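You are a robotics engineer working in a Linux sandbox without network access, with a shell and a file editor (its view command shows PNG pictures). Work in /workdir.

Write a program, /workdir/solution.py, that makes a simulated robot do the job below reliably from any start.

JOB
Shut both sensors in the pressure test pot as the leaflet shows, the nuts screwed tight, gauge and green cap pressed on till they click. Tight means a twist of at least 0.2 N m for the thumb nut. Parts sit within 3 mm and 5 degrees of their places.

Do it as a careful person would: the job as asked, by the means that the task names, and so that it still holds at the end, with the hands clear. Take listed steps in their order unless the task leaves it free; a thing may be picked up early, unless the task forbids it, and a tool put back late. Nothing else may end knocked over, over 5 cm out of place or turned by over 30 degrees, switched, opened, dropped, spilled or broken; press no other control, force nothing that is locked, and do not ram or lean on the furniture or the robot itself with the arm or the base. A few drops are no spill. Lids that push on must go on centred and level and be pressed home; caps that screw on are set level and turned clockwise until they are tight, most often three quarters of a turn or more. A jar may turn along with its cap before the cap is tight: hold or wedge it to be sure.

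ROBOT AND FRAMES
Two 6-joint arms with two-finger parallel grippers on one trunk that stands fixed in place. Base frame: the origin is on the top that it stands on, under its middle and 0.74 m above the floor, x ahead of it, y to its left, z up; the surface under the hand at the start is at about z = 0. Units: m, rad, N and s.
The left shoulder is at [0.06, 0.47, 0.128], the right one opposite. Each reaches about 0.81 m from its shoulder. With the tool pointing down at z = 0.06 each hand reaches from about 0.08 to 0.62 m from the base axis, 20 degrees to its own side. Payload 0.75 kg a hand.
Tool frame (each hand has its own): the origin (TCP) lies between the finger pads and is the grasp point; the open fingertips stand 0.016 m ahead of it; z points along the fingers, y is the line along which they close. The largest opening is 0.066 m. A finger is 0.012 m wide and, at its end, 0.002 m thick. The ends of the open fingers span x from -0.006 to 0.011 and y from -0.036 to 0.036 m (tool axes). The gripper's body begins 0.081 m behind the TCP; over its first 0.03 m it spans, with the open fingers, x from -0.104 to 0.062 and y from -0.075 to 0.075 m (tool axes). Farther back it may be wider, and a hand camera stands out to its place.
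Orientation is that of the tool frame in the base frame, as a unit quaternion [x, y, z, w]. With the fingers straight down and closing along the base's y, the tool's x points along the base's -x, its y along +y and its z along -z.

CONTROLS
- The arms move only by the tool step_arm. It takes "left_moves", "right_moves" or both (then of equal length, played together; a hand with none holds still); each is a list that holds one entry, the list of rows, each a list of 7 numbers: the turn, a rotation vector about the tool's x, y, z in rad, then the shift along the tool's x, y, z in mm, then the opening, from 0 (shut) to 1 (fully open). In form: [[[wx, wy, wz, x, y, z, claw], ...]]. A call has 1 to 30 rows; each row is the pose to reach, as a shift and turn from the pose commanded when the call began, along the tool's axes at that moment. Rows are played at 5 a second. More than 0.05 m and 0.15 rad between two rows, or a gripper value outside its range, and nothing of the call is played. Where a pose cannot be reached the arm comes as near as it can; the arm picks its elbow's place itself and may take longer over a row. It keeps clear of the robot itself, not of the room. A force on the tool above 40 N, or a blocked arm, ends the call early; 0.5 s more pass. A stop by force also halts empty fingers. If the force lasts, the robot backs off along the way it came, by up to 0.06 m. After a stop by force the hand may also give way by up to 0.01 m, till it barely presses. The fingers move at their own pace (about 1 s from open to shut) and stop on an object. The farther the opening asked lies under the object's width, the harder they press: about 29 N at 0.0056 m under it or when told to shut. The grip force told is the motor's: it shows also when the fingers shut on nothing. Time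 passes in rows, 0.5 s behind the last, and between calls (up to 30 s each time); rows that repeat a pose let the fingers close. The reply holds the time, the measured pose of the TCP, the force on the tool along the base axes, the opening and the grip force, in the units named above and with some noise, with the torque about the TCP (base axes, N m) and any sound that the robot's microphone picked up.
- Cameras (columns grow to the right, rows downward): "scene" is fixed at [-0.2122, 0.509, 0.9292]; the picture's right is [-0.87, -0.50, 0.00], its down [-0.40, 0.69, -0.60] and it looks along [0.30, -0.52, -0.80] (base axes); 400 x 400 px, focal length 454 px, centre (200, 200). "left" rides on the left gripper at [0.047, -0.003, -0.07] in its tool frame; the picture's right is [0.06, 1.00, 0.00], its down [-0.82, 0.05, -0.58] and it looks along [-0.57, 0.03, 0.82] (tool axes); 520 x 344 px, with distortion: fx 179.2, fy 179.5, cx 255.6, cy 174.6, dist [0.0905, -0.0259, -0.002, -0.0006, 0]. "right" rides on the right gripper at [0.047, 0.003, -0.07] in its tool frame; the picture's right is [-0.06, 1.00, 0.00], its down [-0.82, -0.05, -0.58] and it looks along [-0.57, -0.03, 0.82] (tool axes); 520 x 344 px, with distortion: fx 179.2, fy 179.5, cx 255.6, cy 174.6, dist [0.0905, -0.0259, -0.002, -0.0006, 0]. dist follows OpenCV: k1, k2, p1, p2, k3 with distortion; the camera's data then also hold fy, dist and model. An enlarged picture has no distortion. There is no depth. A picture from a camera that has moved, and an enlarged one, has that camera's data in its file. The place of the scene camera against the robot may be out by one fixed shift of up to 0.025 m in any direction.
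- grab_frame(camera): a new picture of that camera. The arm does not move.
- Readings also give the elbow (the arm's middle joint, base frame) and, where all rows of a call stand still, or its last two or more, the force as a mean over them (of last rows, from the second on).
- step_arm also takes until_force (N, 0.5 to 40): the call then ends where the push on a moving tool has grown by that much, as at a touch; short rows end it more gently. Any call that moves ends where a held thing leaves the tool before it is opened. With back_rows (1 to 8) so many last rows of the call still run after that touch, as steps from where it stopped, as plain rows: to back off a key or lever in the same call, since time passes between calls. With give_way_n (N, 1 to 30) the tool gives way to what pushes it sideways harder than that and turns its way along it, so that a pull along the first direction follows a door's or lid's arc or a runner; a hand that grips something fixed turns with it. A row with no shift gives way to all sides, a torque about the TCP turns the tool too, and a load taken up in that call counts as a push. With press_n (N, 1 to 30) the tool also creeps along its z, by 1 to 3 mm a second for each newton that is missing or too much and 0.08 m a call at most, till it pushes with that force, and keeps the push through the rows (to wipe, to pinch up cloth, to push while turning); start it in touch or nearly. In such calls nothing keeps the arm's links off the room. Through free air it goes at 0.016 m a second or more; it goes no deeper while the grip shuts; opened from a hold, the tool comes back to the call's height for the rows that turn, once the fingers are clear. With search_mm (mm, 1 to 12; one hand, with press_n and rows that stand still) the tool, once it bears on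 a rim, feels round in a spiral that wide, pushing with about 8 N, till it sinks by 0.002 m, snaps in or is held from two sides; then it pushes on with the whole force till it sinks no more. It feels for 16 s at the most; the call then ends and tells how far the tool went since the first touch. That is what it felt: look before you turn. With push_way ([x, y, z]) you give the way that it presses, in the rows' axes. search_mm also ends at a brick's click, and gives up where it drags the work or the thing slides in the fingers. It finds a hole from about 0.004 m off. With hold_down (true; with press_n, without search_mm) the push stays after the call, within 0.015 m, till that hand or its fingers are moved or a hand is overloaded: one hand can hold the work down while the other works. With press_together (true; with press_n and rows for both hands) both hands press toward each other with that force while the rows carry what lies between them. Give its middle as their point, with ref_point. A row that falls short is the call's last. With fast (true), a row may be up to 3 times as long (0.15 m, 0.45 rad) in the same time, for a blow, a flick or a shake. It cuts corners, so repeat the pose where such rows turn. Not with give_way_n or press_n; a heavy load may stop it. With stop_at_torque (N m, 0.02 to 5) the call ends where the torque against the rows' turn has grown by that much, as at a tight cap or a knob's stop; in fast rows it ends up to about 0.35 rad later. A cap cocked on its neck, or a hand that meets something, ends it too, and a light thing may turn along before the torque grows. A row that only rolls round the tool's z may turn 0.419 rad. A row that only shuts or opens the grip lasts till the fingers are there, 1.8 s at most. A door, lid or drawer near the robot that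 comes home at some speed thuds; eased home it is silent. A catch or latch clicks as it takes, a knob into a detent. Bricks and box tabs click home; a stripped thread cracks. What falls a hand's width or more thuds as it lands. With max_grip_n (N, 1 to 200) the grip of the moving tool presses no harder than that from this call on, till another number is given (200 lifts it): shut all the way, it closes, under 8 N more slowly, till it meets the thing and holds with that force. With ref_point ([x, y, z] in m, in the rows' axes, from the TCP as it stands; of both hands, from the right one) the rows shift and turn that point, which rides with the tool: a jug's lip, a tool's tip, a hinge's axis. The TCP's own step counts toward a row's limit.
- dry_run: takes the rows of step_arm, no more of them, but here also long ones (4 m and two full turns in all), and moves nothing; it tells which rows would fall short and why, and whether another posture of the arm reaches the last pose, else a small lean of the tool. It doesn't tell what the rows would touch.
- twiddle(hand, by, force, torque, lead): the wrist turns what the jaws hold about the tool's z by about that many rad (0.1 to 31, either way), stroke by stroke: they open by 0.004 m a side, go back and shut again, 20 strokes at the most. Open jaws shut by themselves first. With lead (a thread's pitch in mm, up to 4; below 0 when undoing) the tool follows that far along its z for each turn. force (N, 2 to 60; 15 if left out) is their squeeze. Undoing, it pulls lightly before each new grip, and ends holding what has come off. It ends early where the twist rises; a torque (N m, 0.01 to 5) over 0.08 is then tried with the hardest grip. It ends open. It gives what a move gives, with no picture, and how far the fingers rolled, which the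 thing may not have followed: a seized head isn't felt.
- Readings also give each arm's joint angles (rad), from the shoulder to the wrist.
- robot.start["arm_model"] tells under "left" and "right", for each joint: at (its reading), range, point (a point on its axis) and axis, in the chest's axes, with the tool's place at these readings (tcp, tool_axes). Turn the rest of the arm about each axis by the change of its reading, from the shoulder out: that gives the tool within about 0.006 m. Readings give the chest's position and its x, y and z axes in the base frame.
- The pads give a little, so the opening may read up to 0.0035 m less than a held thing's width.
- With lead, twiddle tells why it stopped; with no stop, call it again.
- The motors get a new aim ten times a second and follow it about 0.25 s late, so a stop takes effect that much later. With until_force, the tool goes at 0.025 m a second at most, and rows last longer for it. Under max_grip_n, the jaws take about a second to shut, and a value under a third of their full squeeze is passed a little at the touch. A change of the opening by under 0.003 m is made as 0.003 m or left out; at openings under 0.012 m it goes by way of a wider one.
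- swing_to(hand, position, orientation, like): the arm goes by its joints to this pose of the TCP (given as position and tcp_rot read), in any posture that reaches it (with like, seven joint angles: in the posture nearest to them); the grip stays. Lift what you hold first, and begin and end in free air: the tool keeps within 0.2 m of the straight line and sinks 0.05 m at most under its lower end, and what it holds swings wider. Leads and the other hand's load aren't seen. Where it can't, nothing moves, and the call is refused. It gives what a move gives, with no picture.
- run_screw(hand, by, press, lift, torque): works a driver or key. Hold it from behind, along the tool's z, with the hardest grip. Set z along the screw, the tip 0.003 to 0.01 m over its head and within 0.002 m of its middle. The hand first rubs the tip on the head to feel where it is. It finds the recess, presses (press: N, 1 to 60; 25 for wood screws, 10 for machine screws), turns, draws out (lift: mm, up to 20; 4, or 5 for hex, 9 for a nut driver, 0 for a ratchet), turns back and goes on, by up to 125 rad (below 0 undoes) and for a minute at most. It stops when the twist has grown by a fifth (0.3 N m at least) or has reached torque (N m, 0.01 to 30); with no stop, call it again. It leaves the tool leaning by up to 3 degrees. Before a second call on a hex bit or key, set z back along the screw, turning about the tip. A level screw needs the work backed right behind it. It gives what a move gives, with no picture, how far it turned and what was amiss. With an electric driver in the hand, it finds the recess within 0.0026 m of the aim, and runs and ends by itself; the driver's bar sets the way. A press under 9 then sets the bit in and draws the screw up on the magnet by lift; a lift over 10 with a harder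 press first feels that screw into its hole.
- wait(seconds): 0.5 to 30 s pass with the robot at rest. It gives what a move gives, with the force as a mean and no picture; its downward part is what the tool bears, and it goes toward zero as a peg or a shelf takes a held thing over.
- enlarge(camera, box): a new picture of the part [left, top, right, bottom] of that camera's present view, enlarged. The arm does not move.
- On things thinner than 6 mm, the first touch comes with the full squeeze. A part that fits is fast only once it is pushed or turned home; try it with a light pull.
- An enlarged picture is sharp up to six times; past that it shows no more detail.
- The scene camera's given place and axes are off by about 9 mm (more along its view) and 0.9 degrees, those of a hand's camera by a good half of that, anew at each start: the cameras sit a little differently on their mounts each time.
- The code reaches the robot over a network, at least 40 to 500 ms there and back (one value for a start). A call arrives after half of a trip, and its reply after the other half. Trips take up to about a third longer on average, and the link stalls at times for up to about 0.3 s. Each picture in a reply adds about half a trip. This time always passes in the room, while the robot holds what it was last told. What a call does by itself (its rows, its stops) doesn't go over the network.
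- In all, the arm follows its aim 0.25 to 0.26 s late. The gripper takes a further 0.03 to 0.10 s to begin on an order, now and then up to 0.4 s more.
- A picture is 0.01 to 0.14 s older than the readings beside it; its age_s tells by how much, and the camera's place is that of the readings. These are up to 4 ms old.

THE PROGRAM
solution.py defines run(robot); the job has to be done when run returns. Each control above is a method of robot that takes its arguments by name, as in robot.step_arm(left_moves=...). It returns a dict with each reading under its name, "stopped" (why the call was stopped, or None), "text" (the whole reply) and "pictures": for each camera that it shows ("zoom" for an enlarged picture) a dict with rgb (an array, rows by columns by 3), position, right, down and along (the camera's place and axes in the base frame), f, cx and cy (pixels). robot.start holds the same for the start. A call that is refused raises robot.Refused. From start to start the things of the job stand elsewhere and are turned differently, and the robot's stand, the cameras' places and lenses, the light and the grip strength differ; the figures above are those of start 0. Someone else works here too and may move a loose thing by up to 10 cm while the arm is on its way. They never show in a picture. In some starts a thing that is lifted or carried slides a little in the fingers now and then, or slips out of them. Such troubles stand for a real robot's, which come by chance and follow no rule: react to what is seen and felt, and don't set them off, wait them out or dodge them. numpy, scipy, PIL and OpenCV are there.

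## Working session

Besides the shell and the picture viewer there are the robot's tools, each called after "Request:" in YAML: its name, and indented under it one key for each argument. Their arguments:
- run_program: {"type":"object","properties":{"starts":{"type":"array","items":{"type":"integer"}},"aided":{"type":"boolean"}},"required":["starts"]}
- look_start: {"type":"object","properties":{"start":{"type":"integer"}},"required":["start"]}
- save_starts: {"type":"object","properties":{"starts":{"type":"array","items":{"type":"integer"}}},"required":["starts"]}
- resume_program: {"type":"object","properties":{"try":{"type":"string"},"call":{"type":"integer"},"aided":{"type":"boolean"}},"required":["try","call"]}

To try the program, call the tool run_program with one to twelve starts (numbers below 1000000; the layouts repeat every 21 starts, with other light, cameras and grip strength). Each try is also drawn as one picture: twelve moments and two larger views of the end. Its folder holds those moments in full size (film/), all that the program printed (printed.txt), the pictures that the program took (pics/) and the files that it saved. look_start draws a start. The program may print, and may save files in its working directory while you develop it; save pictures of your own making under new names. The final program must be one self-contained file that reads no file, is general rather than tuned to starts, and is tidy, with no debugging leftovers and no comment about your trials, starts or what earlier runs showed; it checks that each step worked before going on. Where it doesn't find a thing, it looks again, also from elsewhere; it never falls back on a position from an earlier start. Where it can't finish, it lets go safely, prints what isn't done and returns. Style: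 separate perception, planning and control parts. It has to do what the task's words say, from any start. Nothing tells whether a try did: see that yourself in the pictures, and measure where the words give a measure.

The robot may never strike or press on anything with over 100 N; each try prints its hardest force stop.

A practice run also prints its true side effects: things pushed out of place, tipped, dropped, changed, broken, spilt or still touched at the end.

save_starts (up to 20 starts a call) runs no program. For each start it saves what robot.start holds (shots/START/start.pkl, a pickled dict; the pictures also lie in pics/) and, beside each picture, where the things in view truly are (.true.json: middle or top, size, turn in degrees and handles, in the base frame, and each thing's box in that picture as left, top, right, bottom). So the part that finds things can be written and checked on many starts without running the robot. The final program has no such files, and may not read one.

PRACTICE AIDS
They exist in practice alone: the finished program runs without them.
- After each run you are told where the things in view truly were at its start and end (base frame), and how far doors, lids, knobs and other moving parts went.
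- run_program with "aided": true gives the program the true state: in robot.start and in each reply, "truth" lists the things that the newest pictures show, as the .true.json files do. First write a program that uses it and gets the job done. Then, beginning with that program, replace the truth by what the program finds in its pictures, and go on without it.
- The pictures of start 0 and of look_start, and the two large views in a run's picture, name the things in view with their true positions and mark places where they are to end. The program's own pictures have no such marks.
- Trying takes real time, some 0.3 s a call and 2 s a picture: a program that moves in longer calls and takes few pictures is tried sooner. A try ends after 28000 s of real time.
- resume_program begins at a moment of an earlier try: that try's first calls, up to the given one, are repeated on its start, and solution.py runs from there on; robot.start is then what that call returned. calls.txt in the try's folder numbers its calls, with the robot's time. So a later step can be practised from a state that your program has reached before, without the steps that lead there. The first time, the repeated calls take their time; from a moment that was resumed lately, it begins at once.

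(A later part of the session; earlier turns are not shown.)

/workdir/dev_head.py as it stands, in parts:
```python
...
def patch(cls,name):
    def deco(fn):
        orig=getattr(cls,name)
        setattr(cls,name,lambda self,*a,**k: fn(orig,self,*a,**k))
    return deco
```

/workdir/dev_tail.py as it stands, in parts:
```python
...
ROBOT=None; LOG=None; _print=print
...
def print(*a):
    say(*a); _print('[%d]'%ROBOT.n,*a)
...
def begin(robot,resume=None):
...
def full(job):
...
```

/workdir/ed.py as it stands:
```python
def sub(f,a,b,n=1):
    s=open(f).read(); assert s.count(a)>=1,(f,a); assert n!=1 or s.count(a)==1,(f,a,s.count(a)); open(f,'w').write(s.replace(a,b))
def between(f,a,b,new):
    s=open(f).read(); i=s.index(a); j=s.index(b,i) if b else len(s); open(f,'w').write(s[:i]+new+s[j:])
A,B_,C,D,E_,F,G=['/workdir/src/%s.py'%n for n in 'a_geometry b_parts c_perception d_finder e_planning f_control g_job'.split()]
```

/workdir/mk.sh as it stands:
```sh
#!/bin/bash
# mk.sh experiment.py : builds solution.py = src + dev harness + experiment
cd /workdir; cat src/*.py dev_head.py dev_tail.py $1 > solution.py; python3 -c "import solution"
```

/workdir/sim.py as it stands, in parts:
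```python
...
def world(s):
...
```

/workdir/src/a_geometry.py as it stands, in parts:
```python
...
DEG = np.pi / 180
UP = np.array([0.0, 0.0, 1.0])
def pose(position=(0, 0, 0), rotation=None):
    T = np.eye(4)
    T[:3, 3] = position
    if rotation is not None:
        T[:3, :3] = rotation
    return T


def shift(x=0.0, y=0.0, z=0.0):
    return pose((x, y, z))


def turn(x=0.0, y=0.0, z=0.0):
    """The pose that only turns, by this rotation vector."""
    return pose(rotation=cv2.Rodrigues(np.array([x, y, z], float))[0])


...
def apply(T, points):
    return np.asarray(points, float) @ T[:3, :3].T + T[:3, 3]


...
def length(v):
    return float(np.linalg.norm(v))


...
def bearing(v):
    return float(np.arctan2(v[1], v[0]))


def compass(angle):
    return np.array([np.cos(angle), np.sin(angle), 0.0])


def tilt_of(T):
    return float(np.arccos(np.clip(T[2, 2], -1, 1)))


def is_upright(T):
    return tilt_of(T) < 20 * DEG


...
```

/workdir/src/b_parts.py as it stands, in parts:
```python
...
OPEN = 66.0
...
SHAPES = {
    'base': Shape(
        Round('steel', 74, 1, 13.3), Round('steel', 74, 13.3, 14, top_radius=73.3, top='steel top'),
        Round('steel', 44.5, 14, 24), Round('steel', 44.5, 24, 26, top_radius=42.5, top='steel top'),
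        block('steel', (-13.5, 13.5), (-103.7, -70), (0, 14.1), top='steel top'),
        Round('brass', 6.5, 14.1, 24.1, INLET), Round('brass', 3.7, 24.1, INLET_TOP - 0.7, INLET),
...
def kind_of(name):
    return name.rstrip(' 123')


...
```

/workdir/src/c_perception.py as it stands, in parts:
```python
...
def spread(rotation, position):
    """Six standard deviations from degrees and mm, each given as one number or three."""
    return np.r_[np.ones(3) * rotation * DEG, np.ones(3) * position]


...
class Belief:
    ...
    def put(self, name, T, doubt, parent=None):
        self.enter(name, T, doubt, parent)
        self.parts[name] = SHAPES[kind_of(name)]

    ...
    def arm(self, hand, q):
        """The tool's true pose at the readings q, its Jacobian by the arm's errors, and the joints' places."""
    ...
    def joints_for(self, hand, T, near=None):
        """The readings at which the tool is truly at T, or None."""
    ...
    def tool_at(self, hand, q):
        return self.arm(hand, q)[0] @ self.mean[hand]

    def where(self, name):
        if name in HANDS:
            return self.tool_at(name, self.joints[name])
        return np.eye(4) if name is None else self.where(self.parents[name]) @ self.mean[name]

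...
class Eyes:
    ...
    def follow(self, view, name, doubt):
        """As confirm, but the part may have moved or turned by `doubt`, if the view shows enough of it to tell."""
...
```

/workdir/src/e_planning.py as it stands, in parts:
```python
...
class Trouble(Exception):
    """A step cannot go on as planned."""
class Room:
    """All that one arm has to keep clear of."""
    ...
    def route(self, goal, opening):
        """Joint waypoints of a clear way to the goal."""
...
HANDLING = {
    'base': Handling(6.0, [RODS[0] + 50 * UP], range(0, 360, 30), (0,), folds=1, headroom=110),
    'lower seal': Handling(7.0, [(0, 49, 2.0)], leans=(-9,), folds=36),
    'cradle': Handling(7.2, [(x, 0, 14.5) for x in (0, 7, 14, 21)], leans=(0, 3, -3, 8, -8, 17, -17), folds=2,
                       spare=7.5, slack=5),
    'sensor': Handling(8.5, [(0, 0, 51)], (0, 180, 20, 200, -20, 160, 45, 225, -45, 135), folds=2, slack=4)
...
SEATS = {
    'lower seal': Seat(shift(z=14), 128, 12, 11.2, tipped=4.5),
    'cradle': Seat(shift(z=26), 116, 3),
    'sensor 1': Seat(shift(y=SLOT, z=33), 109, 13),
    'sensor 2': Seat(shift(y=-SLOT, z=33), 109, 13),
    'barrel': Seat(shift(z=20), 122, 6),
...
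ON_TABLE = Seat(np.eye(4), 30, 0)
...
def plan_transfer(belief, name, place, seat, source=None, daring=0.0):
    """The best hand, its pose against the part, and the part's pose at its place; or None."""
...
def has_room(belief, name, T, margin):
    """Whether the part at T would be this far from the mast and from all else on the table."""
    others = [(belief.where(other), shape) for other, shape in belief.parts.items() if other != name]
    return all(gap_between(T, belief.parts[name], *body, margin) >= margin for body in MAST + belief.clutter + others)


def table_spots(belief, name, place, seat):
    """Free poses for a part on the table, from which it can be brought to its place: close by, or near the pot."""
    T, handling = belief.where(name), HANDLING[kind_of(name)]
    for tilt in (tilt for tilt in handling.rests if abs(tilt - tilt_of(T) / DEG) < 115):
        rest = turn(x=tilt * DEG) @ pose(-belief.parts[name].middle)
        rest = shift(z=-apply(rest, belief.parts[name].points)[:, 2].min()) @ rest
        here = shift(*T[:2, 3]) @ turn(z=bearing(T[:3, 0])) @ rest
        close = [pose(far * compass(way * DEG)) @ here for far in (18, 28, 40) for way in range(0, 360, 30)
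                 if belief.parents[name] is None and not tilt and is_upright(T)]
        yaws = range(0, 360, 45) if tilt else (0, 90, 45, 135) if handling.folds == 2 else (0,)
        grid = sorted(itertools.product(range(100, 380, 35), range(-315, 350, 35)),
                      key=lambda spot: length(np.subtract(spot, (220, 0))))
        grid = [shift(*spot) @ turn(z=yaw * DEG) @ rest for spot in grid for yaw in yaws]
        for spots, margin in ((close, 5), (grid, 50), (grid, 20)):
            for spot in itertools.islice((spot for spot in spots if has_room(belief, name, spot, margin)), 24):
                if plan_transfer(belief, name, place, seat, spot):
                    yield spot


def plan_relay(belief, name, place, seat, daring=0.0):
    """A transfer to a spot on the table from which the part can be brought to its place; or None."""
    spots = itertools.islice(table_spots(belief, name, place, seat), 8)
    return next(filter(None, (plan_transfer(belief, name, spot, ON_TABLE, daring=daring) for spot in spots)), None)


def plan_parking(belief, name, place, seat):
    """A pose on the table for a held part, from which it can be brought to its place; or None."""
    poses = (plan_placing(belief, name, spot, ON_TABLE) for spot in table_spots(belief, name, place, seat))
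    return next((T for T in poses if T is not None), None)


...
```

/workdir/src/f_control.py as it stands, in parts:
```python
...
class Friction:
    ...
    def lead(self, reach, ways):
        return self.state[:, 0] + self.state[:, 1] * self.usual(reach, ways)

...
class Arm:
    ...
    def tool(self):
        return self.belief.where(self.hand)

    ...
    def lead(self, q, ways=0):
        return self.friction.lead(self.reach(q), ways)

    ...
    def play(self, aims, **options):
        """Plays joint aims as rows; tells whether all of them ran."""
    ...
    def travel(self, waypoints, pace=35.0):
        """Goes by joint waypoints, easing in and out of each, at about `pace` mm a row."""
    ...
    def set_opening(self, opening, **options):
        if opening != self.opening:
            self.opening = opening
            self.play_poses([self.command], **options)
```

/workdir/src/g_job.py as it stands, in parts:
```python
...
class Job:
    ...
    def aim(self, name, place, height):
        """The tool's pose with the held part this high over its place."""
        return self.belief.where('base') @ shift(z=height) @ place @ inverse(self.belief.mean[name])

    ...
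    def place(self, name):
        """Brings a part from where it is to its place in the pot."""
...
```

```bash
cd /workdir && cat > t66.py <<'EOF'
from sim import *
s=int(sys.argv[1]); kinds=sys.argv[2:]
CASES={'sensor 1':[(90,'x'),(90,'y')],'gauge':[(44.4,'x'),(90,'x'),(180,'x')],'nut 1':[(90,'x'),(180,'x'),(45,'x')],'cap':[(90,'x'),(180,'x')],'barrel':[(90,'x')]}
rng=np.random.default_rng(s)
for name,cases in CASES.items():
  if kinds and kind_of(name) not in kinds: continue
  for tilt,ax in cases:
   for rep in range(2):
    B=world(s)
    if 'cap' not in B.parts: B.put('cap',shift(150,-300),spread(1,1))
    for n,seat in SEATS.items():
        if n==name: break
        B.put(n,seat.place,spread(1,1),'base')
    sh=SHAPES[kind_of(name)]
    for k in range(200):
        R=turn(z=rng.uniform(0,6.3))@turn(**{ax:tilt*DEG})@pose(-sh.middle); R=shift(z=-apply(R,sh.points)[:,2].min())@R
        T=shift(rng.uniform(60,330),rng.uniform(-250,250))@R
        if has_room(B,name,T,8): break
    B.put(name,T,spread(1,1)); seat=SEATS[name]; place=B.where('base')@seat.place
    out=[]; t0=time.time()
    for hop in range(3):
        t=time.time(); p=plan_transfer(B,name,place,seat)
        if p:
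            a=B.where(name)@p[1]; b=p[2]@p[1]; out.append('direct %s lean %.0f->%.0f (%.1fs)'%(p[0],180-tilt_of(a)/DEG,180-tilt_of(b)/DEG,time.time()-t)); break
        out.append('none(%.1fs)'%(time.time()-t)); t=time.time()
        p=plan_relay(B,name,place,seat)
        if not p: out.append('NO RELAY(%.1fs)'%(time.time()-t)); break
        a=B.where(name)@p[1]; b=p[2]@p[1]; out.append('relay %s lean %.0f->%.0f tilt %.0f at %s (%.1fs)'%(p[0],180-tilt_of(a)/DEG,180-tilt_of(b)/DEG,tilt_of(p[2])/DEG,p[2][:2,3].round(),time.time()-t)); B.put(name,p[2],spread(1,1))
    print(name,tilt,ax,T[:2,3].round(),' | '.join(out),flush=True)
EOF
(timeout 550 python3 t66.py 0 sensor gauge > o1.txt 2>&1 &); timeout 550 python3 t66.py 0 nut cap barrel > o2.txt 2>&1; cat o1.txt o2.txt
```

```text
/workdir/src/e_planning.py:151: RuntimeWarning: divide by zero encountered in divide
  return way / way[2]
/workdir/src/e_planning.py:151: RuntimeWarning: invalid value encountered in divide
  return way / way[2]
sensor 1 90 x [143.  88.] none(0.6s) | NO RELAY(10.3s)
sensor 1 90 x [157.  56.] direct left lean 45->45 (0.6s)
sensor 1 90 y [ 304. -100.] none(0.6s) | relay left lean 45->45 tilt 0 at [345.  35.] (1.3s) | direct left lean 15->15 (0.7s)
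sensor 1 90 y [349. -12.] none(0.5s) | NO RELAY(10.1s)
gauge 44.4 x [221. 234.] direct left lean 29->15 (1.1s)
gauge 44.4 x [189. 143.] direct left lean 1->45 (1.2s)
gauge 90 x [203. 121.] direct left lean 45->45 (1.0s)
gauge 90 x [248.  87.] direct left lean 45->45 (0.7s)
gauge 180 x [ 321. -243.] none(4.3s) | relay right lean 60->33 tilt 90 at [310.  83.] (23.8s) | direct left lean 45->45 (0.9s)
gauge 180 x [325. 229.] none(4.2s) | relay left lean 45->47 tilt 90 at [295. 120.] (7.3s) | direct right lean 45->45 (1.3s)
/workdir/src/e_planning.py:151: RuntimeWarning: divide by zero encountered in divide
  return way / way[2]
/workdir/src/e_planning.py:151: RuntimeWarning: invalid value encountered in divide
  return way / way[2]
nut 1 90 x [279. 214.] direct left lean 45->45 (1.1s)
nut 1 90 x [ 283. -242.] direct right lean 45->45 (0.8s)
nut 1 180 x [ 174. -236.] none(3.8s) | relay left lean 45->47 tilt 90 at [270. 110.] (23.9s) | direct left lean 33->60 (1.3s)
nut 1 180 x [241.  74.] none(6.4s) | relay left lean 45->47 tilt 90 at [270. 110.] (33.7s) | direct left lean 33->60 (1.4s)
nut 1 45 x [167. 245.] direct left lean 0->45 (0.8s)
nut 1 45 x [246.  81.] direct left lean 19->60 (2.5s)
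cap 90 x [ 172. -185.] direct right lean 30->60 (3.8s)
cap 90 x [300. 210.] none(3.6s) | relay left lean 45->45 tilt 0 at [310.  70.] (8.2s) | direct left lean 25->25 (4.9s)
cap 180 x [121.  62.] none(10.5s) | relay left lean 45->45 tilt 90 at [345.   7.] (103.9s) | direct right lean 45->45 (2.7s)
cap 180 x [285. 144.] none(8.3s) | relay left lean 45->45 tilt 90 at [345.   7.] (94.9s) | direct right lean 45->45 (2.8s)
barrel 90 x [139. 208.] direct left lean 45->45 (2.3s)
barrel 90 x [186.  85.] direct left lean 45->45 (1.9s)
```

```bash
cd /workdir && cat > p1.py <<'EOF'
from ed import *
between(E_,'def table_spots(','def plan_parking(','''def table_spots(belief, name, tilt):
    """Free poses on the table for a part tilted by so many degrees: close by, or near the pot."""
    T, shape = belief.where(name), belief.parts[name]
    rest = turn(x=tilt * DEG) @ pose(-shape.middle)
    rest = shift(z=-apply(rest, shape.points)[:, 2].min()) @ rest
    here = shift(*T[:2, 3]) @ turn(z=bearing(T[:3, 0])) @ rest
    close = [pose(far * compass(way * DEG)) @ here for far in (18, 28, 40) for way in range(0, 360, 30)
             if belief.parents[name] is None and not tilt and is_upright(T)]
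    yaws = range(0, 360, 45) if tilt else (0, 90, 45, 135) if HANDLING[kind_of(name)].folds == 2 else (0,)
    grid = sorted(itertools.product(range(100, 380, 35), range(-315, 350, 35)),
                  key=lambda spot: length(np.subtract(spot, (220, 0))))
    grid = [shift(*spot) @ turn(z=yaw * DEG) @ rest for spot in grid for yaw in yaws]
    for spots, margin in ((close, 5), (grid, 50), (grid, 20)):
        yield from itertools.islice((spot for spot in spots if has_room(belief, name, spot, margin)), 24)


def stopovers(belief, name, place, seat):
    """Poses on the table from which a part can be brought to its place."""
    for tilt in HANDLING[kind_of(name)].rests:
        if abs(tilt - tilt_of(belief.where(name)) / DEG) < 115:
            yield from itertools.islice((spot for spot in table_spots(belief, name, tilt)
                                         if plan_transfer(belief, name, place, seat, spot)), 8)


def plan_relay(belief, name, place, seat, daring=0.0):
    """A transfer to a spot on the table from which the part can be brought to its place; or None."""
    spots = stopovers(belief, name, place, seat)
    return next(filter(None, (plan_transfer(belief, name, spot, ON_TABLE, daring=daring) for spot in spots)), None)


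''')
sub(E_,"for spot in table_spots(belief, name, place, seat))\n    return next((T","for spot in stopovers(belief, name, place, seat))\n    return next((T")
sub(E_,"    return way / way[2]\n","    return way / way[2] if abs(way[2]) > 0.1 else UP\n")
EOF
cat ed.py; python3 p1.py; sed -n 255,290p src/e_planning.py; (timeout 550 python3 t66.py 0 sensor  > o1.txt 2>&1 &); timeout 550 python3 t66.py 8 sensor > o2.txt 2>&1; sleep 5; cat o1.txt o2.txt
```

```text
def sub(f,a,b,n=1):
    s=open(f).read(); assert s.count(a)>=1,(f,a); assert n!=1 or s.count(a)==1,(f,a,s.count(a)); open(f,'w').write(s.replace(a,b))
def between(f,a,b,new):
    s=open(f).read(); i=s.index(a); j=s.index(b,i) if b else len(s); open(f,'w').write(s[:i]+new+s[j:])
A,B_,C,D,E_,F,G=['/workdir/src/%s.py'%n for n in 'a_geometry b_parts c_perception d_finder e_planning f_control g_job'.split()]
            if awkwardness >= lowest:
                break
            taking = [room.cost(T, handling.opening, 0, handling.headroom, daring, way_back(room.chain, T))
                      for T in (source @ spin @ style for spin in spins)]
            if awkwardness + min(taking) >= lowest:
                continue
            putting = [room.cost(place @ spin @ seat.tipping(style) @ style, handling.loose, seat.lowest, seat.rise)
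                       for spin in spins]
            for (first, cost), (last, more) in itertools.product(zip(spins, taking), zip(spins, putting)):
                roll = wrap(bearing((place @ last)[:3, 0]) - bearing((source @ first)[:3, 0]))
                total = awkwardness + cost + more + 0.1 * abs(roll)
                if total < lowest:
                    best, lowest = (hand, first @ style, place @ last @ inverse(first)), total
    return best


def has_room(belief, name, T, margin):
    """Whether the part at T would be this far from the mast and from all else on the table."""
    others = [(belief.where(other), shape) for other, shape in belief.parts.items() if other != name]
    return all(gap_between(T, belief.parts[name], *body, margin) >= margin for body in MAST + belief.clutter + others)


def table_spots(belief, name, tilt):
    """Free poses on the table for a part tilted by so many degrees: close by, or near the pot."""
    T, shape = belief.where(name), belief.parts[name]
    rest = turn(x=tilt * DEG) @ pose(-shape.middle)
    rest = shift(z=-apply(rest, shape.points)[:, 2].min()) @ rest
    here = shift(*T[:2, 3]) @ turn(z=bearing(T[:3, 0])) @ rest
    close = [pose(far * compass(way * DEG)) @ here for far in (18, 28, 40) for way in range(0, 360, 30)
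             if belief.parents[name] is None and not tilt and is_upright(T)]
    yaws = range(0, 360, 45) if tilt else (0, 90, 45, 135) if HANDLING[kind_of(name)].folds == 2 else (0,)
    grid = sorted(itertools.product(range(100, 380, 35), range(-315, 350, 35)),
                  key=lambda spot: length(np.subtract(spot, (220, 0))))
    grid = [shift(*spot) @ turn(z=yaw * DEG) @ rest for spot in grid for yaw in yaws]
    for spots, margin in ((close, 5), (grid, 50), (grid, 20)):
        yield from itertools.islice((spot for spot in spots if has_room(belief, name, spot, margin)), 24)
sensor 1 90 x [143.  88.] none(0.6s) | relay left lean 15->15 tilt 90 at [345. 314.] (11.5s) | direct left lean 45->45 (0.7s)
sensor 1 90 x [157.  56.] direct left lean 45->45 (0.5s)
sensor 1 90 y [ 304. -100.] none(0.6s) | relay left lean 45->45 tilt 0 at [345.  35.] (1.3s) | direct left lean 15->15 (0.7s)
sensor 1 90 y [349. -12.] none(0.6s) | NO RELAY(26.6s)
sensor 1 90 x [ 297. -107.] none(0.5s) | relay right lean 30->60 tilt 0 at [310. -35.] (2.2s) | direct right lean 0->0 (1.7s)
sensor 1 90 x [328. -46.] none(0.7s) | relay right lean 0->0 tilt 90 at [345. -34.] (17.4s) | direct left lean 45->45 (0.8s)
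sensor 1 90 y [ 99. 126.] none(0.5s) | relay left lean 45->45 tilt 0 at [310. -35.] (2.2s) | direct right lean 0->0 (1.8s)
sensor 1 90 y [ 140. -135.] none(0.6s) | NO RELAY(29.1s)
```

```bash
cd /workdir && cat > e22.py <<'EOF'
def inject(job,names,lo,hi):
    """practice only: each of these parts is let go once on its way to the pot"""
    rng=np.random.default_rng(int(abs(ROBOT.start['right_position'][0]*1e5+ROBOT.start['left_position'][1]*1e5))); left=set(names)
    @patch(Job,'carry_over')
    def _(orig,self,arm,name):
        if name not in left: return orig(self,arm,name)
        left.discard(name); B=self.belief; seat=SEATS[name]
        goal=arm.joints_for(self.aim(name,self.places[name],seat.rise),afresh=True)
        way=Room(B,arm.hand).route(goal,arm.width)
        got=[]; arm.follow=lambda path,free=True:(got.extend(path),True)[1]; arm.travel(way); del arm.follow
        d=np.array([length((B.tool_at(arm.hand,q)[:3,3]-arm.tool[:3,3])[:2]) for q in got]); k=max(1,int(np.argmax(d>=rng.uniform(lo,hi)*d.max())))
        arm.follow(got[:k]); at=B.where(name)
        arm.opening=min(OPEN,HANDLING[kind_of(name)].width+6); arm.play([q+arm.lead(q) for q in got[k:k+2]] or [arm.joints]); arm.set_opening(0.0)
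        raise Trouble('INJECTED %s at %s'%(name,at[:3,3].round()))
def run(robot):
    job=begin(robot); inject(job,['sensor 1','sensor 2','nut 1','nut 2','nut 3','gauge','cap'],0.05,0.6); full(job)
EOF
./mk.sh e22.py
```

```text
(no output)
```

Request:
run_program:
  starts: [0,3,5,8]
  aided: true

```text
start 0: the program ran to its end; ended at 2474 s after 1018 calls; force stops 0; side effects: none; picture: runs/054_start0/film.png
truly, at the start (base frame, m): test pot base middle [0.195, -0.022, 0.065], turned -90.0 degrees; lower seal middle [0.031, 0.144, 0.012], turned -80.0 degrees; sensor cradle middle [-0.01, 0.258, 0.01], turned -88.0 degrees; finished sensor middle [0.041, -0.19, 0.038], turned -68.0 degrees; finished sensor middle [0.072, -0.177, 0.038], turned -68.0 degrees; clear barrel middle [0.189, 0.306, 0.045], turned -89.0 degrees; upper seal middle [0.254, 0.171, 0.004], turned -85.0 degrees; pot lid middle [0.273, -0.213, 0.018], turned -80.0 degrees; thumb nut middle [0.216, -0.366, 0.008], turned -96.0 degrees; thumb nut middle [0.164, -0.373, 0.008], turned -81.0 degrees; thumb nut middle [0.292, -0.349, 0.008], turned -85.0 degrees; pressure gauge middle [0.085, -0.254, 0.027], turned -68.0 degrees; safety goggles middle [0.6, 0.54, 0.037], turned -76.0 degrees; sensor holder middle [0.068, -0.212, 0.008], turned -68.0 degrees; leaflet middle [0.499, -0.048, 0.133], turned -98.0 degrees
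truly, at the end (base frame, m): test pot base middle [0.191, -0.027, 0.065], turned -91.0 degrees; lower seal middle [0.207, -0.027, 0.017], turned -78.0 degrees; sensor cradle middle [0.206, -0.027, 0.036], turned -91.0 degrees; clear barrel middle [0.206, -0.026, 0.065], turned -95.0 degrees; pot lid middle [0.206, -0.027, 0.125], turned -91.0 degrees; thumb nut middle [0.176, 0.027, 0.128], turned 152.0 degrees; thumb nut middle [0.175, -0.08, 0.128], turned 86.0 degrees; thumb nut middle [0.268, -0.028, 0.128], turned -148.0 degrees; pressure gauge middle [0.206, -0.027, 0.153], turned -43.0 degrees; inlet cap middle [0.16, -0.118, 0.006], turned 150.0 degrees; safety goggles middle [0.6, 0.54, 0.037], turned -76.0 degrees; sensor holder middle [0.068, -0.212, 0.008], turned -68.0 degrees; leaflet middle [0.499, -0.048, 0.133], turned -98.0 degrees
[50] tamp lower seal [1.68 0.4  5.16] 6.7
[70] Trouble: the lower seal is not seen in its place
[123] Trouble: INJECTED sensor 1 at [  80. -162.  126.]
[194] Trouble: INJECTED sensor 2 at [  90. -107.  147.]
[234] Trouble: the sensor 2 is not down
[373] Trouble: INJECTED nut 1 at [ 307. -323.   72.]
[480] Trouble: INJECTED nut 2 at [ 262. -260.  206.]
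[587] Trouble: INJECTED nut 3 at [ 190. -307.  137.]
[857] Trouble: INJECTED gauge at [ 110. -184.  134.]
[901] Trouble: the gauge is not down
[942] Trouble: INJECTED cap at [ 123. -239.   67.]
[956] Trouble: no hand can bring the cap to its place
[975] Trouble: the left hand meets something
[988] Trouble: no hand can bring the cap to its place
[1001] Trouble: no hand can bring the cap to its place
[1014] Trouble: no hand can bring the cap to its place
[1014] Giving up: Trouble('all tries with the cap have failed')
[1018] Not done: 1 steps from press on the cap

start 3: the program ran to its end; ended at 2366 s after 1058 calls; force stops 0; side effects: none; picture: runs/054_start3/film.png
truly, at the start (base frame, m): test pot base middle [0.186, -0.009, 0.065], turned -88.0 degrees; lower seal middle [0.055, 0.149, 0.012], turned -97.0 degrees; sensor cradle middle [0.045, 0.322, 0.01], turned -110.0 degrees; finished sensor middle [0.049, -0.171, 0.038], turned -103.0 degrees; finished sensor middle [0.083, -0.179, 0.038], turned -103.0 degrees; clear barrel middle [0.221, 0.368, 0.045], turned -116.0 degrees; upper seal middle [0.286, 0.189, 0.004], turned -112.0 degrees; pot lid middle [0.209, -0.203, 0.018], turned -80.0 degrees; thumb nut middle [0.135, -0.343, 0.008], turned -100.0 degrees; thumb nut middle [0.186, -0.368, 0.008], turned -99.0 degrees; thumb nut middle [0.288, -0.345, 0.008], turned -81.0 degrees; pressure gauge middle [0.049, -0.249, 0.027], turned -103.0 degrees; safety goggles middle [0.6, 0.54, 0.037], turned -76.0 degrees; sensor holder middle [0.059, -0.204, 0.008], turned -103.0 degrees; leaflet middle [0.531, -0.084, 0.133], turned -83.0 degrees
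truly, at the end (base frame, m): test pot base middle [0.19, -0.014, 0.065], turned -84.0 degrees; lower seal middle [0.206, -0.012, 0.017], turned -100.0 degrees; sensor cradle middle [0.205, -0.012, 0.036], turned 96.0 degrees; clear barrel middle [0.205, -0.012, 0.065], turned -139.0 degrees; upper seal middle [0.205, -0.012, 0.109], turned -170.0 degrees; pot lid middle [0.205, -0.012, 0.125], turned -84.0 degrees; thumb nut middle [0.267, -0.006, 0.128], turned 125.0 degrees; thumb nut middle [0.169, 0.038, 0.128], turned -25.0 degrees; thumb nut middle [0.18, -0.069, 0.128], turned -124.0 degrees; pressure gauge middle [0.205, -0.012, 0.153], turned -111.0 degrees; inlet cap middle [0.313, 0.072, 0.006], turned 46.0 degrees; seal rest middle [0.055, 0.149, 0.005], turned -97.0 degrees; sensor holder middle [0.058, -0.204, 0.008], turned -102.0 degrees; leaflet middle [0.531, -0.084, 0.133], turned -83.0 degrees
[75] Trouble: the cradle is not where it was
[142] Trouble: INJECTED sensor 1 at [ 112. -124.  142.]
[233] Trouble: INJECTED sensor 2 at [  80. -118.  141.]
[359] tamp upper seal [ 1.15 -1.16  3.06] 3.0
[419] Trouble: INJECTED nut 1 at [ 155. -284.  102.]
[446] STOPPED stopped in row 13 (right hand): the held thing left the tool; the commanded pose is now the measured one
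[448] Trouble: something has slipped from the right hand
[556] Trouble: INJECTED nut 2 at [ 239. -202.  209.]
[694] Trouble: INJECTED nut 3 at [ 282. -222.  123.]
[919] Trouble: INJECTED gauge at [  66. -191.   73.]
[1003] Trouble: INJECTED cap at [  61. -237.   38.]
[1030] Trouble: the right hand has no clear way
[1033] Trouble: the right hand has no clear way
[1036] Trouble: the right hand has no clear way
[1039] Trouble: the right hand has no clear way
[1042] Trouble: the right hand has no clear way
[1042] Giving up: Trouble('all tries with the cap have failed')
[1058] Not done: 1 steps from press on the cap

start 5: the program ran to its end; ended at 2245 s after 992 calls; force stops 0; side effects: none; picture: runs/054_start5/film.png
truly, at the start (base frame, m): test pot base middle [0.235, -0.002, 0.065], turned -103.0 degrees; lower seal middle [0.047, 0.129, 0.012], turned -74.0 degrees; sensor cradle middle [0.009, 0.274, 0.01], turned -74.0 degrees; finished sensor middle [0.012, -0.171, 0.038], turned -106.0 degrees; finished sensor middle [0.045, -0.18, 0.038], turned -106.0 degrees; clear barrel middle [0.18, 0.338, 0.045], turned -111.0 degrees; upper seal middle [0.204, 0.187, 0.004], turned -107.0 degrees; pot lid middle [0.227, -0.201, 0.018], turned -87.0 degrees; thumb nut middle [0.127, -0.361, 0.008], turned -87.0 degrees; thumb nut middle [0.339, -0.336, 0.008], turned -120.0 degrees; thumb nut middle [0.182, -0.36, 0.008], turned -123.0 degrees; pressure gauge middle [0.008, -0.248, 0.027], turned -106.0 degrees; inlet cap middle [0.107, -0.324, 0.007], turned -92.0 degrees; leaflet middle [0.479, 0.118, 0.133], turned -88.0 degrees; box of wood screws middle [0.64, -0.55, 0.026], turned -98.0 degrees; seal rest middle [0.047, 0.129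, 0.005], turned -74.0 degrees
truly, at the end (base frame, m): test pot base middle [0.237, -0.001, 0.065], turned -104.0 degrees; lower seal middle [0.251, -0.005, 0.017], turned -56.0 degrees; sensor cradle middle [0.251, -0.005, 0.036], turned -104.0 degrees; finished sensor middle [0.241, -0.003, 0.067], turned -104.0 degrees; finished sensor middle [0.261, -0.008, 0.067], turned -104.0 degrees; clear barrel middle [0.251, -0.005, 0.065], turned -113.0 degrees; upper seal middle [0.25, -0.005, 0.109], turned -136.0 degrees; pot lid middle [0.251, -0.005, 0.125], turned -104.0 degrees; thumb nut middle [0.208, -0.05, 0.128], turned 121.0 degrees; thumb nut middle [0.235, 0.055, 0.128], turned -127.0 degrees; thumb nut middle [0.312, -0.02, 0.128], turned 51.0 degrees; pressure gauge middle [0.251, -0.005, 0.153], turned -141.0 degrees; inlet cap middle [0.178, 0.109, 0.007], turned 114.0 degrees; leaflet middle [0.479, 0.118, 0.133], turned -88.0 degrees; box of wood screws middle [0.64, -0.55, 0.026], turned -98.0 degrees; seal rest middle [0.047, 0.13, 0.005], turned -74.0 degrees
[58] Trouble: the cradle is not where it was
[116] Trouble: INJECTED sensor 1 at [  67. -134.  140.]
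[181] Trouble: INJECTED sensor 2 at [  25. -140.  136.]
[333] Trouble: INJECTED nut 1 at [ 251. -212.  121.]
[468] Trouble: INJECTED nut 2 at [ 353. -150.  165.]
[582] Trouble: INJECTED nut 3 at [ 171. -195.  143.]
[810] Trouble: INJECTED gauge at [ 73. -92. 115.]
[873] Trouble: INJECTED cap at [ 130. -181.   80.]
[921] Trouble: the cap did not click
[943] Trouble: the right hand cannot reach
[960] Trouble: the cap has to be gripped anew
[975] Trouble: the right hand has no clear way
[986] Trouble: the right hand has no clear way
[986] Giving up: Trouble('all tries with the cap have failed')
[992] Not done: 1 steps from press on the cap

start 8: the program ran to its end; ended at 2136 s after 1056 calls; force stops 0; side effects: none; picture: runs/054_start8/film.png
truly, at the start (base frame, m): test pot base middle [0.173, 0.003, 0.065], turned 104.0 degrees; lower seal middle [0.266, -0.205, 0.012], turned 79.0 degrees; sensor cradle middle [0.246, -0.338, 0.01], turned 102.0 degrees; finished sensor middle [0.295, 0.179, 0.038], turned 75.0 degrees; finished sensor middle [0.262, 0.188, 0.038], turned 75.0 degrees; clear barrel middle [0.11, -0.324, 0.045], turned 128.0 degrees; upper seal middle [0.075, -0.161, 0.004], turned 91.0 degrees; pot lid middle [0.004, 0.19, 0.018], turned 93.0 degrees; thumb nut middle [0.188, 0.235, 0.008], turned 127.0 degrees; thumb nut middle [-0.08, 0.313, 0.008], turned 113.0 degrees; pressure gauge middle [0.298, 0.257, 0.027], turned 75.0 degrees; inlet cap middle [0.27, 0.325, 0.007], turned 96.0 degrees; sensor holder middle [0.286, 0.212, 0.008], turned 75.0 degrees; seal rest middle [0.266, -0.205, 0.005], turned 79.0 degrees
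truly, at the end (base frame, m): test pot base middle [0.171, 0.007, 0.065], turned 97.0 degrees; lower seal middle [0.155, 0.006, 0.017], turned 69.0 degrees; sensor cradle middle [0.155, 0.006, 0.036], turned 97.0 degrees; finished sensor middle [0.165, 0.007, 0.067], turned 96.0 degrees; finished sensor middle [0.145, 0.005, 0.067], turned 96.0 degrees; clear barrel middle [0.155, 0.006, 0.065], turned 120.0 degrees; pot lid middle [0.155, 0.005, 0.125], turned 97.0 degrees; thumb nut middle [0.193, -0.044, 0.128], turned -165.0 degrees; thumb nut middle [0.094, -0.002, 0.128], turned -39.0 degrees; thumb nut middle [0.18, 0.063, 0.128], turned 46.0 degrees; pressure gauge middle [0.155, 0.005, 0.153], turned 77.0 degrees; inlet cap middle [0.246, 0.016, 0.031], turned 36.0 degrees; sensor holder middle [0.286, 0.213, 0.008], turned 74.0 degrees; seal rest middle [0.265, -0.204, 0.005], turned 78.0 degrees
[122] Trouble: INJECTED sensor 1 at [220.  86. 161.]
[194] Trouble: INJECTED sensor 2 at [284. 147. 158.]
[252] Trouble: the barrel is not where it was
[372] Trouble: INJECTED nut 1 at [151. 288.  69.]
[503] Trouble: INJECTED nut 2 at [212.  74. 139.]
[653] Trouble: INJECTED nut 3 at [-51. 210. 122.]
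[907] Trouble: INJECTED gauge at [295. 237.  71.]
[975] Trouble: INJECTED cap at [306. 169.  49.]
[1056] The pot is shut.
```

```bash
cd /workdir && for s in 0 3 5 8; do echo "#### $s"; sed -n '/===== press on the cap/,$p' runs/054_start$s/log.txt | grep -v '\]   look\|votes\|stock\|CHECKP\|errors\|\]    left\|\]    right\|stroke\|^  \|Traceback' | cut -c1-260; done
```

```text
#### 0
[924|2082s] ===== press on the cap
[924|2082s] pick cap right at [  99.77 -329.53   19.67] lean 20 to [115.04 -26.47  24.04]
[939|2117s] held: width 12.2 vs plan [ 0.3  -0.39 -0.06  0.29  0.23 -0.54]
[942|2126s] Trouble: INJECTED cap at [ 123. -239.   67.]
[942|2126s] recover cap believed [ 130.19 -193.69   67.88] right truth [([0.16, -0.118, 0.006], 90)]
[956|2160s] identify cap True 4 lead [ 159.21 -118.69    6.7 ] at [ 159.2  -119.68    5.55] tilt 90 sil 1.49 126/4/t90 93/4/t90 93/4/t90 91/4/t90 12/2/t50 -7/2/t3 -12/1/t59 -13/2/t39 truth [([0.16, -0.118, 0.006], 90)]
[956|2160s] Trouble: no hand can bring the cap to its place
[956|2160s] recover cap believed [ 155.75 -125.78    5.6 ] None truth [([0.16, -0.118, 0.006], 90)]
[969|2224s] identify cap True 4 lead [ 159.45 -118.74    6.7 ] at [ 159.29 -119.58    5.66] tilt 90 sil 1.49 126/4/t90 90/4/t90 87/4/t90 87/4/t90 8/2/t52 1/1/t17 -11/2/t4 -14/2/t48 truth [([0.16, -0.118, 0.006], 90)]
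[969|2224s] pick cap left at [ 153.8  -118.67   18.61] lean 22 to [212.  105.    6.7]
[975|2271s] Trouble: the left hand meets something
[975|2271s] recover cap believed [ 155.71 -125.67    5.74] None truth [([0.16, -0.118, 0.006], 90)]
[988|2301s] identify cap True 3 lead [ 159.47 -119.57    6.7 ] at [ 159.34 -119.78    6.08] tilt 91 sil 1.46 65/3/t91 50/3/t90 48/3/t90 13/1/t28 11/2/t36 0/1/t31 -1/1/t35 -7/1/t47 truth [([0.16, -0.118, 0.006], 90)]
[988|2301s] Trouble: no hand can bring the cap to its place
[988|2301s] recover cap believed [ 155.91 -125.89    6.15] None truth [([0.16, -0.118, 0.006], 90)]
[1001|2366s] identify cap True 4 lead [ 159.55 -118.98    6.7 ] at [ 159.35 -119.55    5.59] tilt 91 sil 1.50 128/4/t91 94/4/t90 89/4/t90 88/4/t90 14/2/t50 6/2/t11 -6/2/t7 -10/1/t27 truth [([0.16, -0.118, 0.006], 90)]
[1001|2366s] Trouble: no hand can bring the cap to its place
[1001|2366s] recover cap believed [ 155.91 -125.65    5.65] None truth [([0.16, -0.118, 0.006], 90)]
[1014|2429s] identify cap True 4 lead [ 158.5  -119.13    6.7 ] at [ 159.3  -119.6     5.61] tilt 91 sil 1.46 128/4/t91 91/4/t90 91/4/t90 90/4/t90 13/2/t52 10/2/t15 -2/2/t9 -18/2/t51 truth [([0.16, -0.118, 0.006], 90)]
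[1014|2429s] Trouble: no hand can bring the cap to its place
[1014|2429s] DONE? cap [ 98.6   42.28 -18.12] tilt 90.5 yaw -118.7 truth {'centre': [0.16, -0.118, 0.006], 'yaw': 150.0, 'tilt': 90, 'foot_top_z': [-0.003, 0.015]}
[1014|2429s] Giving up: Trouble('all tries with the cap have failed')
<run_path>.Trouble: all tries with the cap have failed

[1018|2474s] Not done: 1 steps from press on the cap
#### 3
[986|2108s] ===== press on the cap
[986|2108s] pick cap right at [  45.64 -324.14   19.45] lean 20 to [114.64 -23.73  23.95]
[1000|2138s] held: width 12.5 vs plan [ 0.96 -2.71 -0.03 -0.07  1.67  0.38]
[1003|2143s] Trouble: INJECTED cap at [  61. -237.   38.]
[1003|2143s] recover cap believed [  69.64 -192.1    43.28] right truth [([0.049, -0.229, 0.022], 90)]
[1017|2176s] identify cap True 4 lead [  49.34 -232.76   22.47] at [  49.11 -232.61   21.62] tilt 90 sil 1.46 126/4/t90 124/4/t90 82/4/t90 12/2/t47 8/2/t34 6/3/t17 -15/2/t65 -16/2/t33 truth [([0.049, -0.229, 0.022], 90)]
[1017|2176s] pick cap right at [  39.81 -228.12   29.87] lean 30 to [114.61 -23.74  23.94]
[1030|2210s] held: width 11.8 vs plan [ 0.65 -1.29 -0.05  0.02 -0.68  1.58]
[1030|2210s] Trouble: the right hand has no clear way
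[1030|2210s] recover cap believed [  55.25 -236.9    52.93] right truth [([0.049, -0.23, 0.053], 91)]
[1033|2228s] Trouble: the right hand has no clear way
[1033|2228s] recover cap believed [  54.93 -236.77   53.43] right truth [([0.049, -0.23, 0.054], 91)]
[1036|2245s] Trouble: the right hand has no clear way
[1036|2245s] recover cap believed [  54.89 -236.62   53.79] right truth [([0.049, -0.23, 0.054], 91)]
[1039|2263s] Trouble: the right hand has no clear way
[1039|2263s] recover cap believed [  54.39 -235.56   54.72] right truth [([0.048, -0.229, 0.055], 90)]
[1042|2280s] Trouble: the right hand has no clear way
[1042|2280s] DONE? cap [203.4  -83.01  31.22] tilt 90.5 yaw -32.9 truth {'centre': [0.048, -0.228, 0.056], 'yaw': -117.0, 'tilt': 90, 'foot_top_z': [0.047, 0.065]}
[1042|2280s] Giving up: Trouble('all tries with the cap have failed')
<run_path>.Trouble: all tries with the cap have failed

[1054|2357s] release cap [-78.07 200.84 -16.2 ] F [7.6, 8.2, -0.2]
[1057|2360s] set aside cap [310.66  71.07   6.55] tilt 91 {'centre': [0.313, 0.072, 0.006], 'yaw': 46.0, 'tilt': 90, 'foot_top_z': [-0.003, 0.015]}
[1058|2366s] Not done: 1 steps from press on the cap
#### 5
[857|1886s] ===== press on the cap
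[857|1886s] pick cap right at [ 100.96 -315.27   18.39] lean 30 to [159.54  16.81  23.34]
[870|1919s] held: width 12.3 vs plan [-0.81 -0.21  0.05 -0.04  0.82 -0.27]
[873|1928s] Trouble: INJECTED cap at [ 130. -181.   80.]
[873|1928s] recover cap believed [ 140.26 -115.78   85.95] right truth [([0.134, -0.181, 0.007], 0)]
[887|1960s] identify cap True 4 lead [ 129.63 -181.84    6.7 ] at [ 129.51 -181.39    6.84] tilt 0 sil 1.64 122/4/t0 122/4/t0 120/4/t1 120/4/t1 119/4/t0 119/4/t0 -12/2/t79 -22/2/t101 truth [([0.134, -0.181, 0.007], 0)]
[887|1960s] pick cap right at [ 125.41 -179.92   21.16] lean 30 to [159.5   16.86  23.34]
[899|1990s] held: width 11.8 vs plan [-0.91  0.17  0.02  0.39 -0.18  0.5 ]
[902|1996s] inspect cap [ 1.21  3.47 22.04] tilt 3.81 change [-4.07  0.   -0.11 -3.11  1.09 -3.48]
[908|2006s] inspect cap [-1.37  4.02 16.38] tilt 4.66 change [-1.78 -4.27 -0.26 -2.97  0.98 -0.85]
[910|2012s]   peck cap [0.17 0.08 7.22] F [0.9, -1.8, -1.7]
[912|2012s] inspect cap [ 3.6  -4.73  8.45] tilt 5.62 change [ 4.34  3.48 -0.51  5.7   1.59  1.23]
[913|2015s]   push 8 [array([  3.19, -10.58,  -0.45])] miss [-10.64  -0.51  -6.9 ] 2.13 deg F [-1.3, 6.8, 13.9] 
[914|2017s]   push 13 [array([  8.99, -18.26, -19.26])] miss [-18.99  -4.19 -19.32] 5.01 deg F [-0.4, 5.8, 8.5] 
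[915|2019s]   push 17 [array([ 11.71, -23.17, -23.95])] miss [-24.14  -5.59 -24.06] 6.54 deg F [-1.4, -3.6, 8.7] 
[916|2020s]   push 20 [array([ 13.69, -24.76, -29.51])] miss [-26.07  -7.05 -29.66] 7.18 deg F [-0.3, 9.3, 15.7] 
[917|2022s]   push 8 [array([ 12.79, -23.52, -26.9 ])] miss [-25.11  -6.37 -27.02] 5.02 deg F [-7.2, -6.5, -2.6] 
[918|2024s]   push 22 [array([ 14.48, -24.7 , -29.68])] miss [-26.03  -7.85 -29.85] 8.01 deg F [0.8, -3.9, 16.6] 
[919|2026s]   push 8 [array([ 12.72, -23.28, -26.73])] miss [-24.9   -6.36 -26.85] 4.89 deg F [-6.6, -5.9, -1.3] 
[920|2027s]   push 24 [array([ 14.52, -24.87, -29.76])] miss [-26.14  -7.89 -29.92] 8.34 deg F [2.3, 4.3, 19.2] 
[921|2029s] Trouble: the cap did not click
[921|2029s] recover cap believed [131.86   8.63  -5.82] right truth [([0.139, 0.013, 0.01], 43)]
[931|2040s] inspect cap [-0.59 -1.26 30.61] tilt 3.09 change [-2.39  2.13 -2.31  1.72 -1.32  7.21]
[935|2046s] inspect cap [-12.3    0.13  17.89] tilt 14.50 change [ -3.13 -14.48   1.61  -2.38 -11.37  -2.73]
[937|2052s]   peck cap [-0.43 -0.21 12.9 ] F [-2.9, 3.5, 6.0]
[938|2055s]   peck cap [ 0.06  0.69 12.93] F [-0.2, -0.6, 0.9]
[941|2056s] inspect cap [ 7.06  4.13 13.61] tilt 10.53 change [ -0.87 -10.71  -2.65  -0.87   8.49  -4.36]
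[943|2060s] Trouble: the right hand cannot reach
[943|2060s] recover cap believed [161.69  11.46  38.64] right truth [([0.166, 0.006, 0.045], 64)]
[957|2128s] release cap [-89.98  -4.97 -15.13] F [0.4, 2.0, -0.3]
[960|2132s] set aside cap [173.97 105.86  -0.45] tilt 91 {'centre': [0.178, 0.109, 0.007], 'yaw': 114.0, 'tilt': 0, 'foot_top_z': [0.0, 0.014]}
[960|2132s] Trouble: the cap has to be gripped anew
[960|2132s] recover cap believed [180.89 104.87  -0.3 ] None truth [([0.178, 0.109, 0.007], 0)]
[975|2178s] Trouble: the right hand has no clear way
[975|2178s] recover cap believed [175.12 109.12  -0.03] None truth [([0.178, 0.109, 0.007], 0)]
[986|2212s] Trouble: the right hand has no clear way
[986|2212s] Giving up: Trouble('all tries with the cap have failed')
<run_path>.Trouble: all tries with the cap have failed

[992|2245s] Not done: 1 steps from press on the cap
#### 8
[958|1902s] ===== press on the cap
[958|1902s] pick cap left at [272.26 322.41  21.39] lean 30 to [241.42  13.26  24.34]
[972|1935s] held: width 11.8 vs plan [ 0.07  0.24 -0.04 -0.83 -0.11  2.18]
[975|1940s] Trouble: INJECTED cap at [306. 169.  49.]
[975|1940s] recover cap believed [291.95  99.34  58.29] left truth [([0.327, 0.151, 0.007], 180)]
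[989|1972s] identify cap True 4 lead [325.58 146.01   6.7 ] at [323.52 145.47   6.56] tilt 180 sil 1.16 131/4/t180 100/4/t0 99/4/t1 99/4/t1 98/4/t1 96/4/t0 91/4/t0 -16/2/t56 truth [([0.327, 0.151, 0.007], 180)]
[989|1972s] pick cap left at [331.8  154.63  12.44] lean 45 to [310.  -28.    6.7]
[1003|2029s] held: width 12.4 vs plan [-0.23  0.05  0.06 -0.54  0.87  2.72]
[1010|2048s] release cap [-77.57 -23.63 -17.2 ] F [-1.6, 0.7, -1.1]
[1013|2052s] set aside cap [272.24 -67.11   3.99] tilt 92 {'centre': [0.277, -0.061, 0.006], 'yaw': -179.0, 'tilt': 90, 'foot_top_z': [-0.003, 0.015]}
[1013|2052s] pick cap right at [272.29 -76.39  16.05] lean 47 to [241.41  13.1   24.37]
[1029|2086s] held: width 11.8 vs plan [-0.95  1.29 -0.16  0.41 -0.06  0.54]
[1033|2097s] inspect cap [ 0.14  1.01 25.49] tilt 0.95 change [ 0.5   0.77  0.29 -0.01 -0.01  1.66]
[1038|2103s] inspect cap [ 0.16  0.1  17.04] tilt 0.47 change [ 0.45  0.06  0.02 -0.05  0.42 -0.11]
[1043|2114s]   peck cap [-0.57 -0.06  7.8 ] F [-1.7, -2.4, 0.0]
[1045|2114s] inspect cap [-0.28 -0.31  7.76] tilt 0.49 change [ 0.27 -0.06 -0.02  0.14  0.35 -0.04]
[1046|2116s] HEARD snap
[1046|2116s]   push 8 [array([-1.73, -0.05, -0.2 ])] miss [ 0.04 -1.69 -6.02] 2.28 deg F [0.1, 7.9, 10.4] snap
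[1047|2118s]   push 12 [array([-1.96, -0.74, -1.14])] miss [ 0.7  -1.82 -1.23] 3.11 deg F [0.0, 9.4, 24.1] snap
[1048|2119s] release cap [-2.   -0.84 -0.84] F [-1.8, -3.9, 0.6]
[1052|2122s] DONE? cap [-0.68 -0.09 -0.21] tilt 0.3 yaw -110.0 truth {'centre': [0.246, 0.016, 0.031], 'yaw': 36.0, 'tilt': 0, 'foot_top_z': [0.024, 0.038]}
[1056|2136s] The pot is shut.
```

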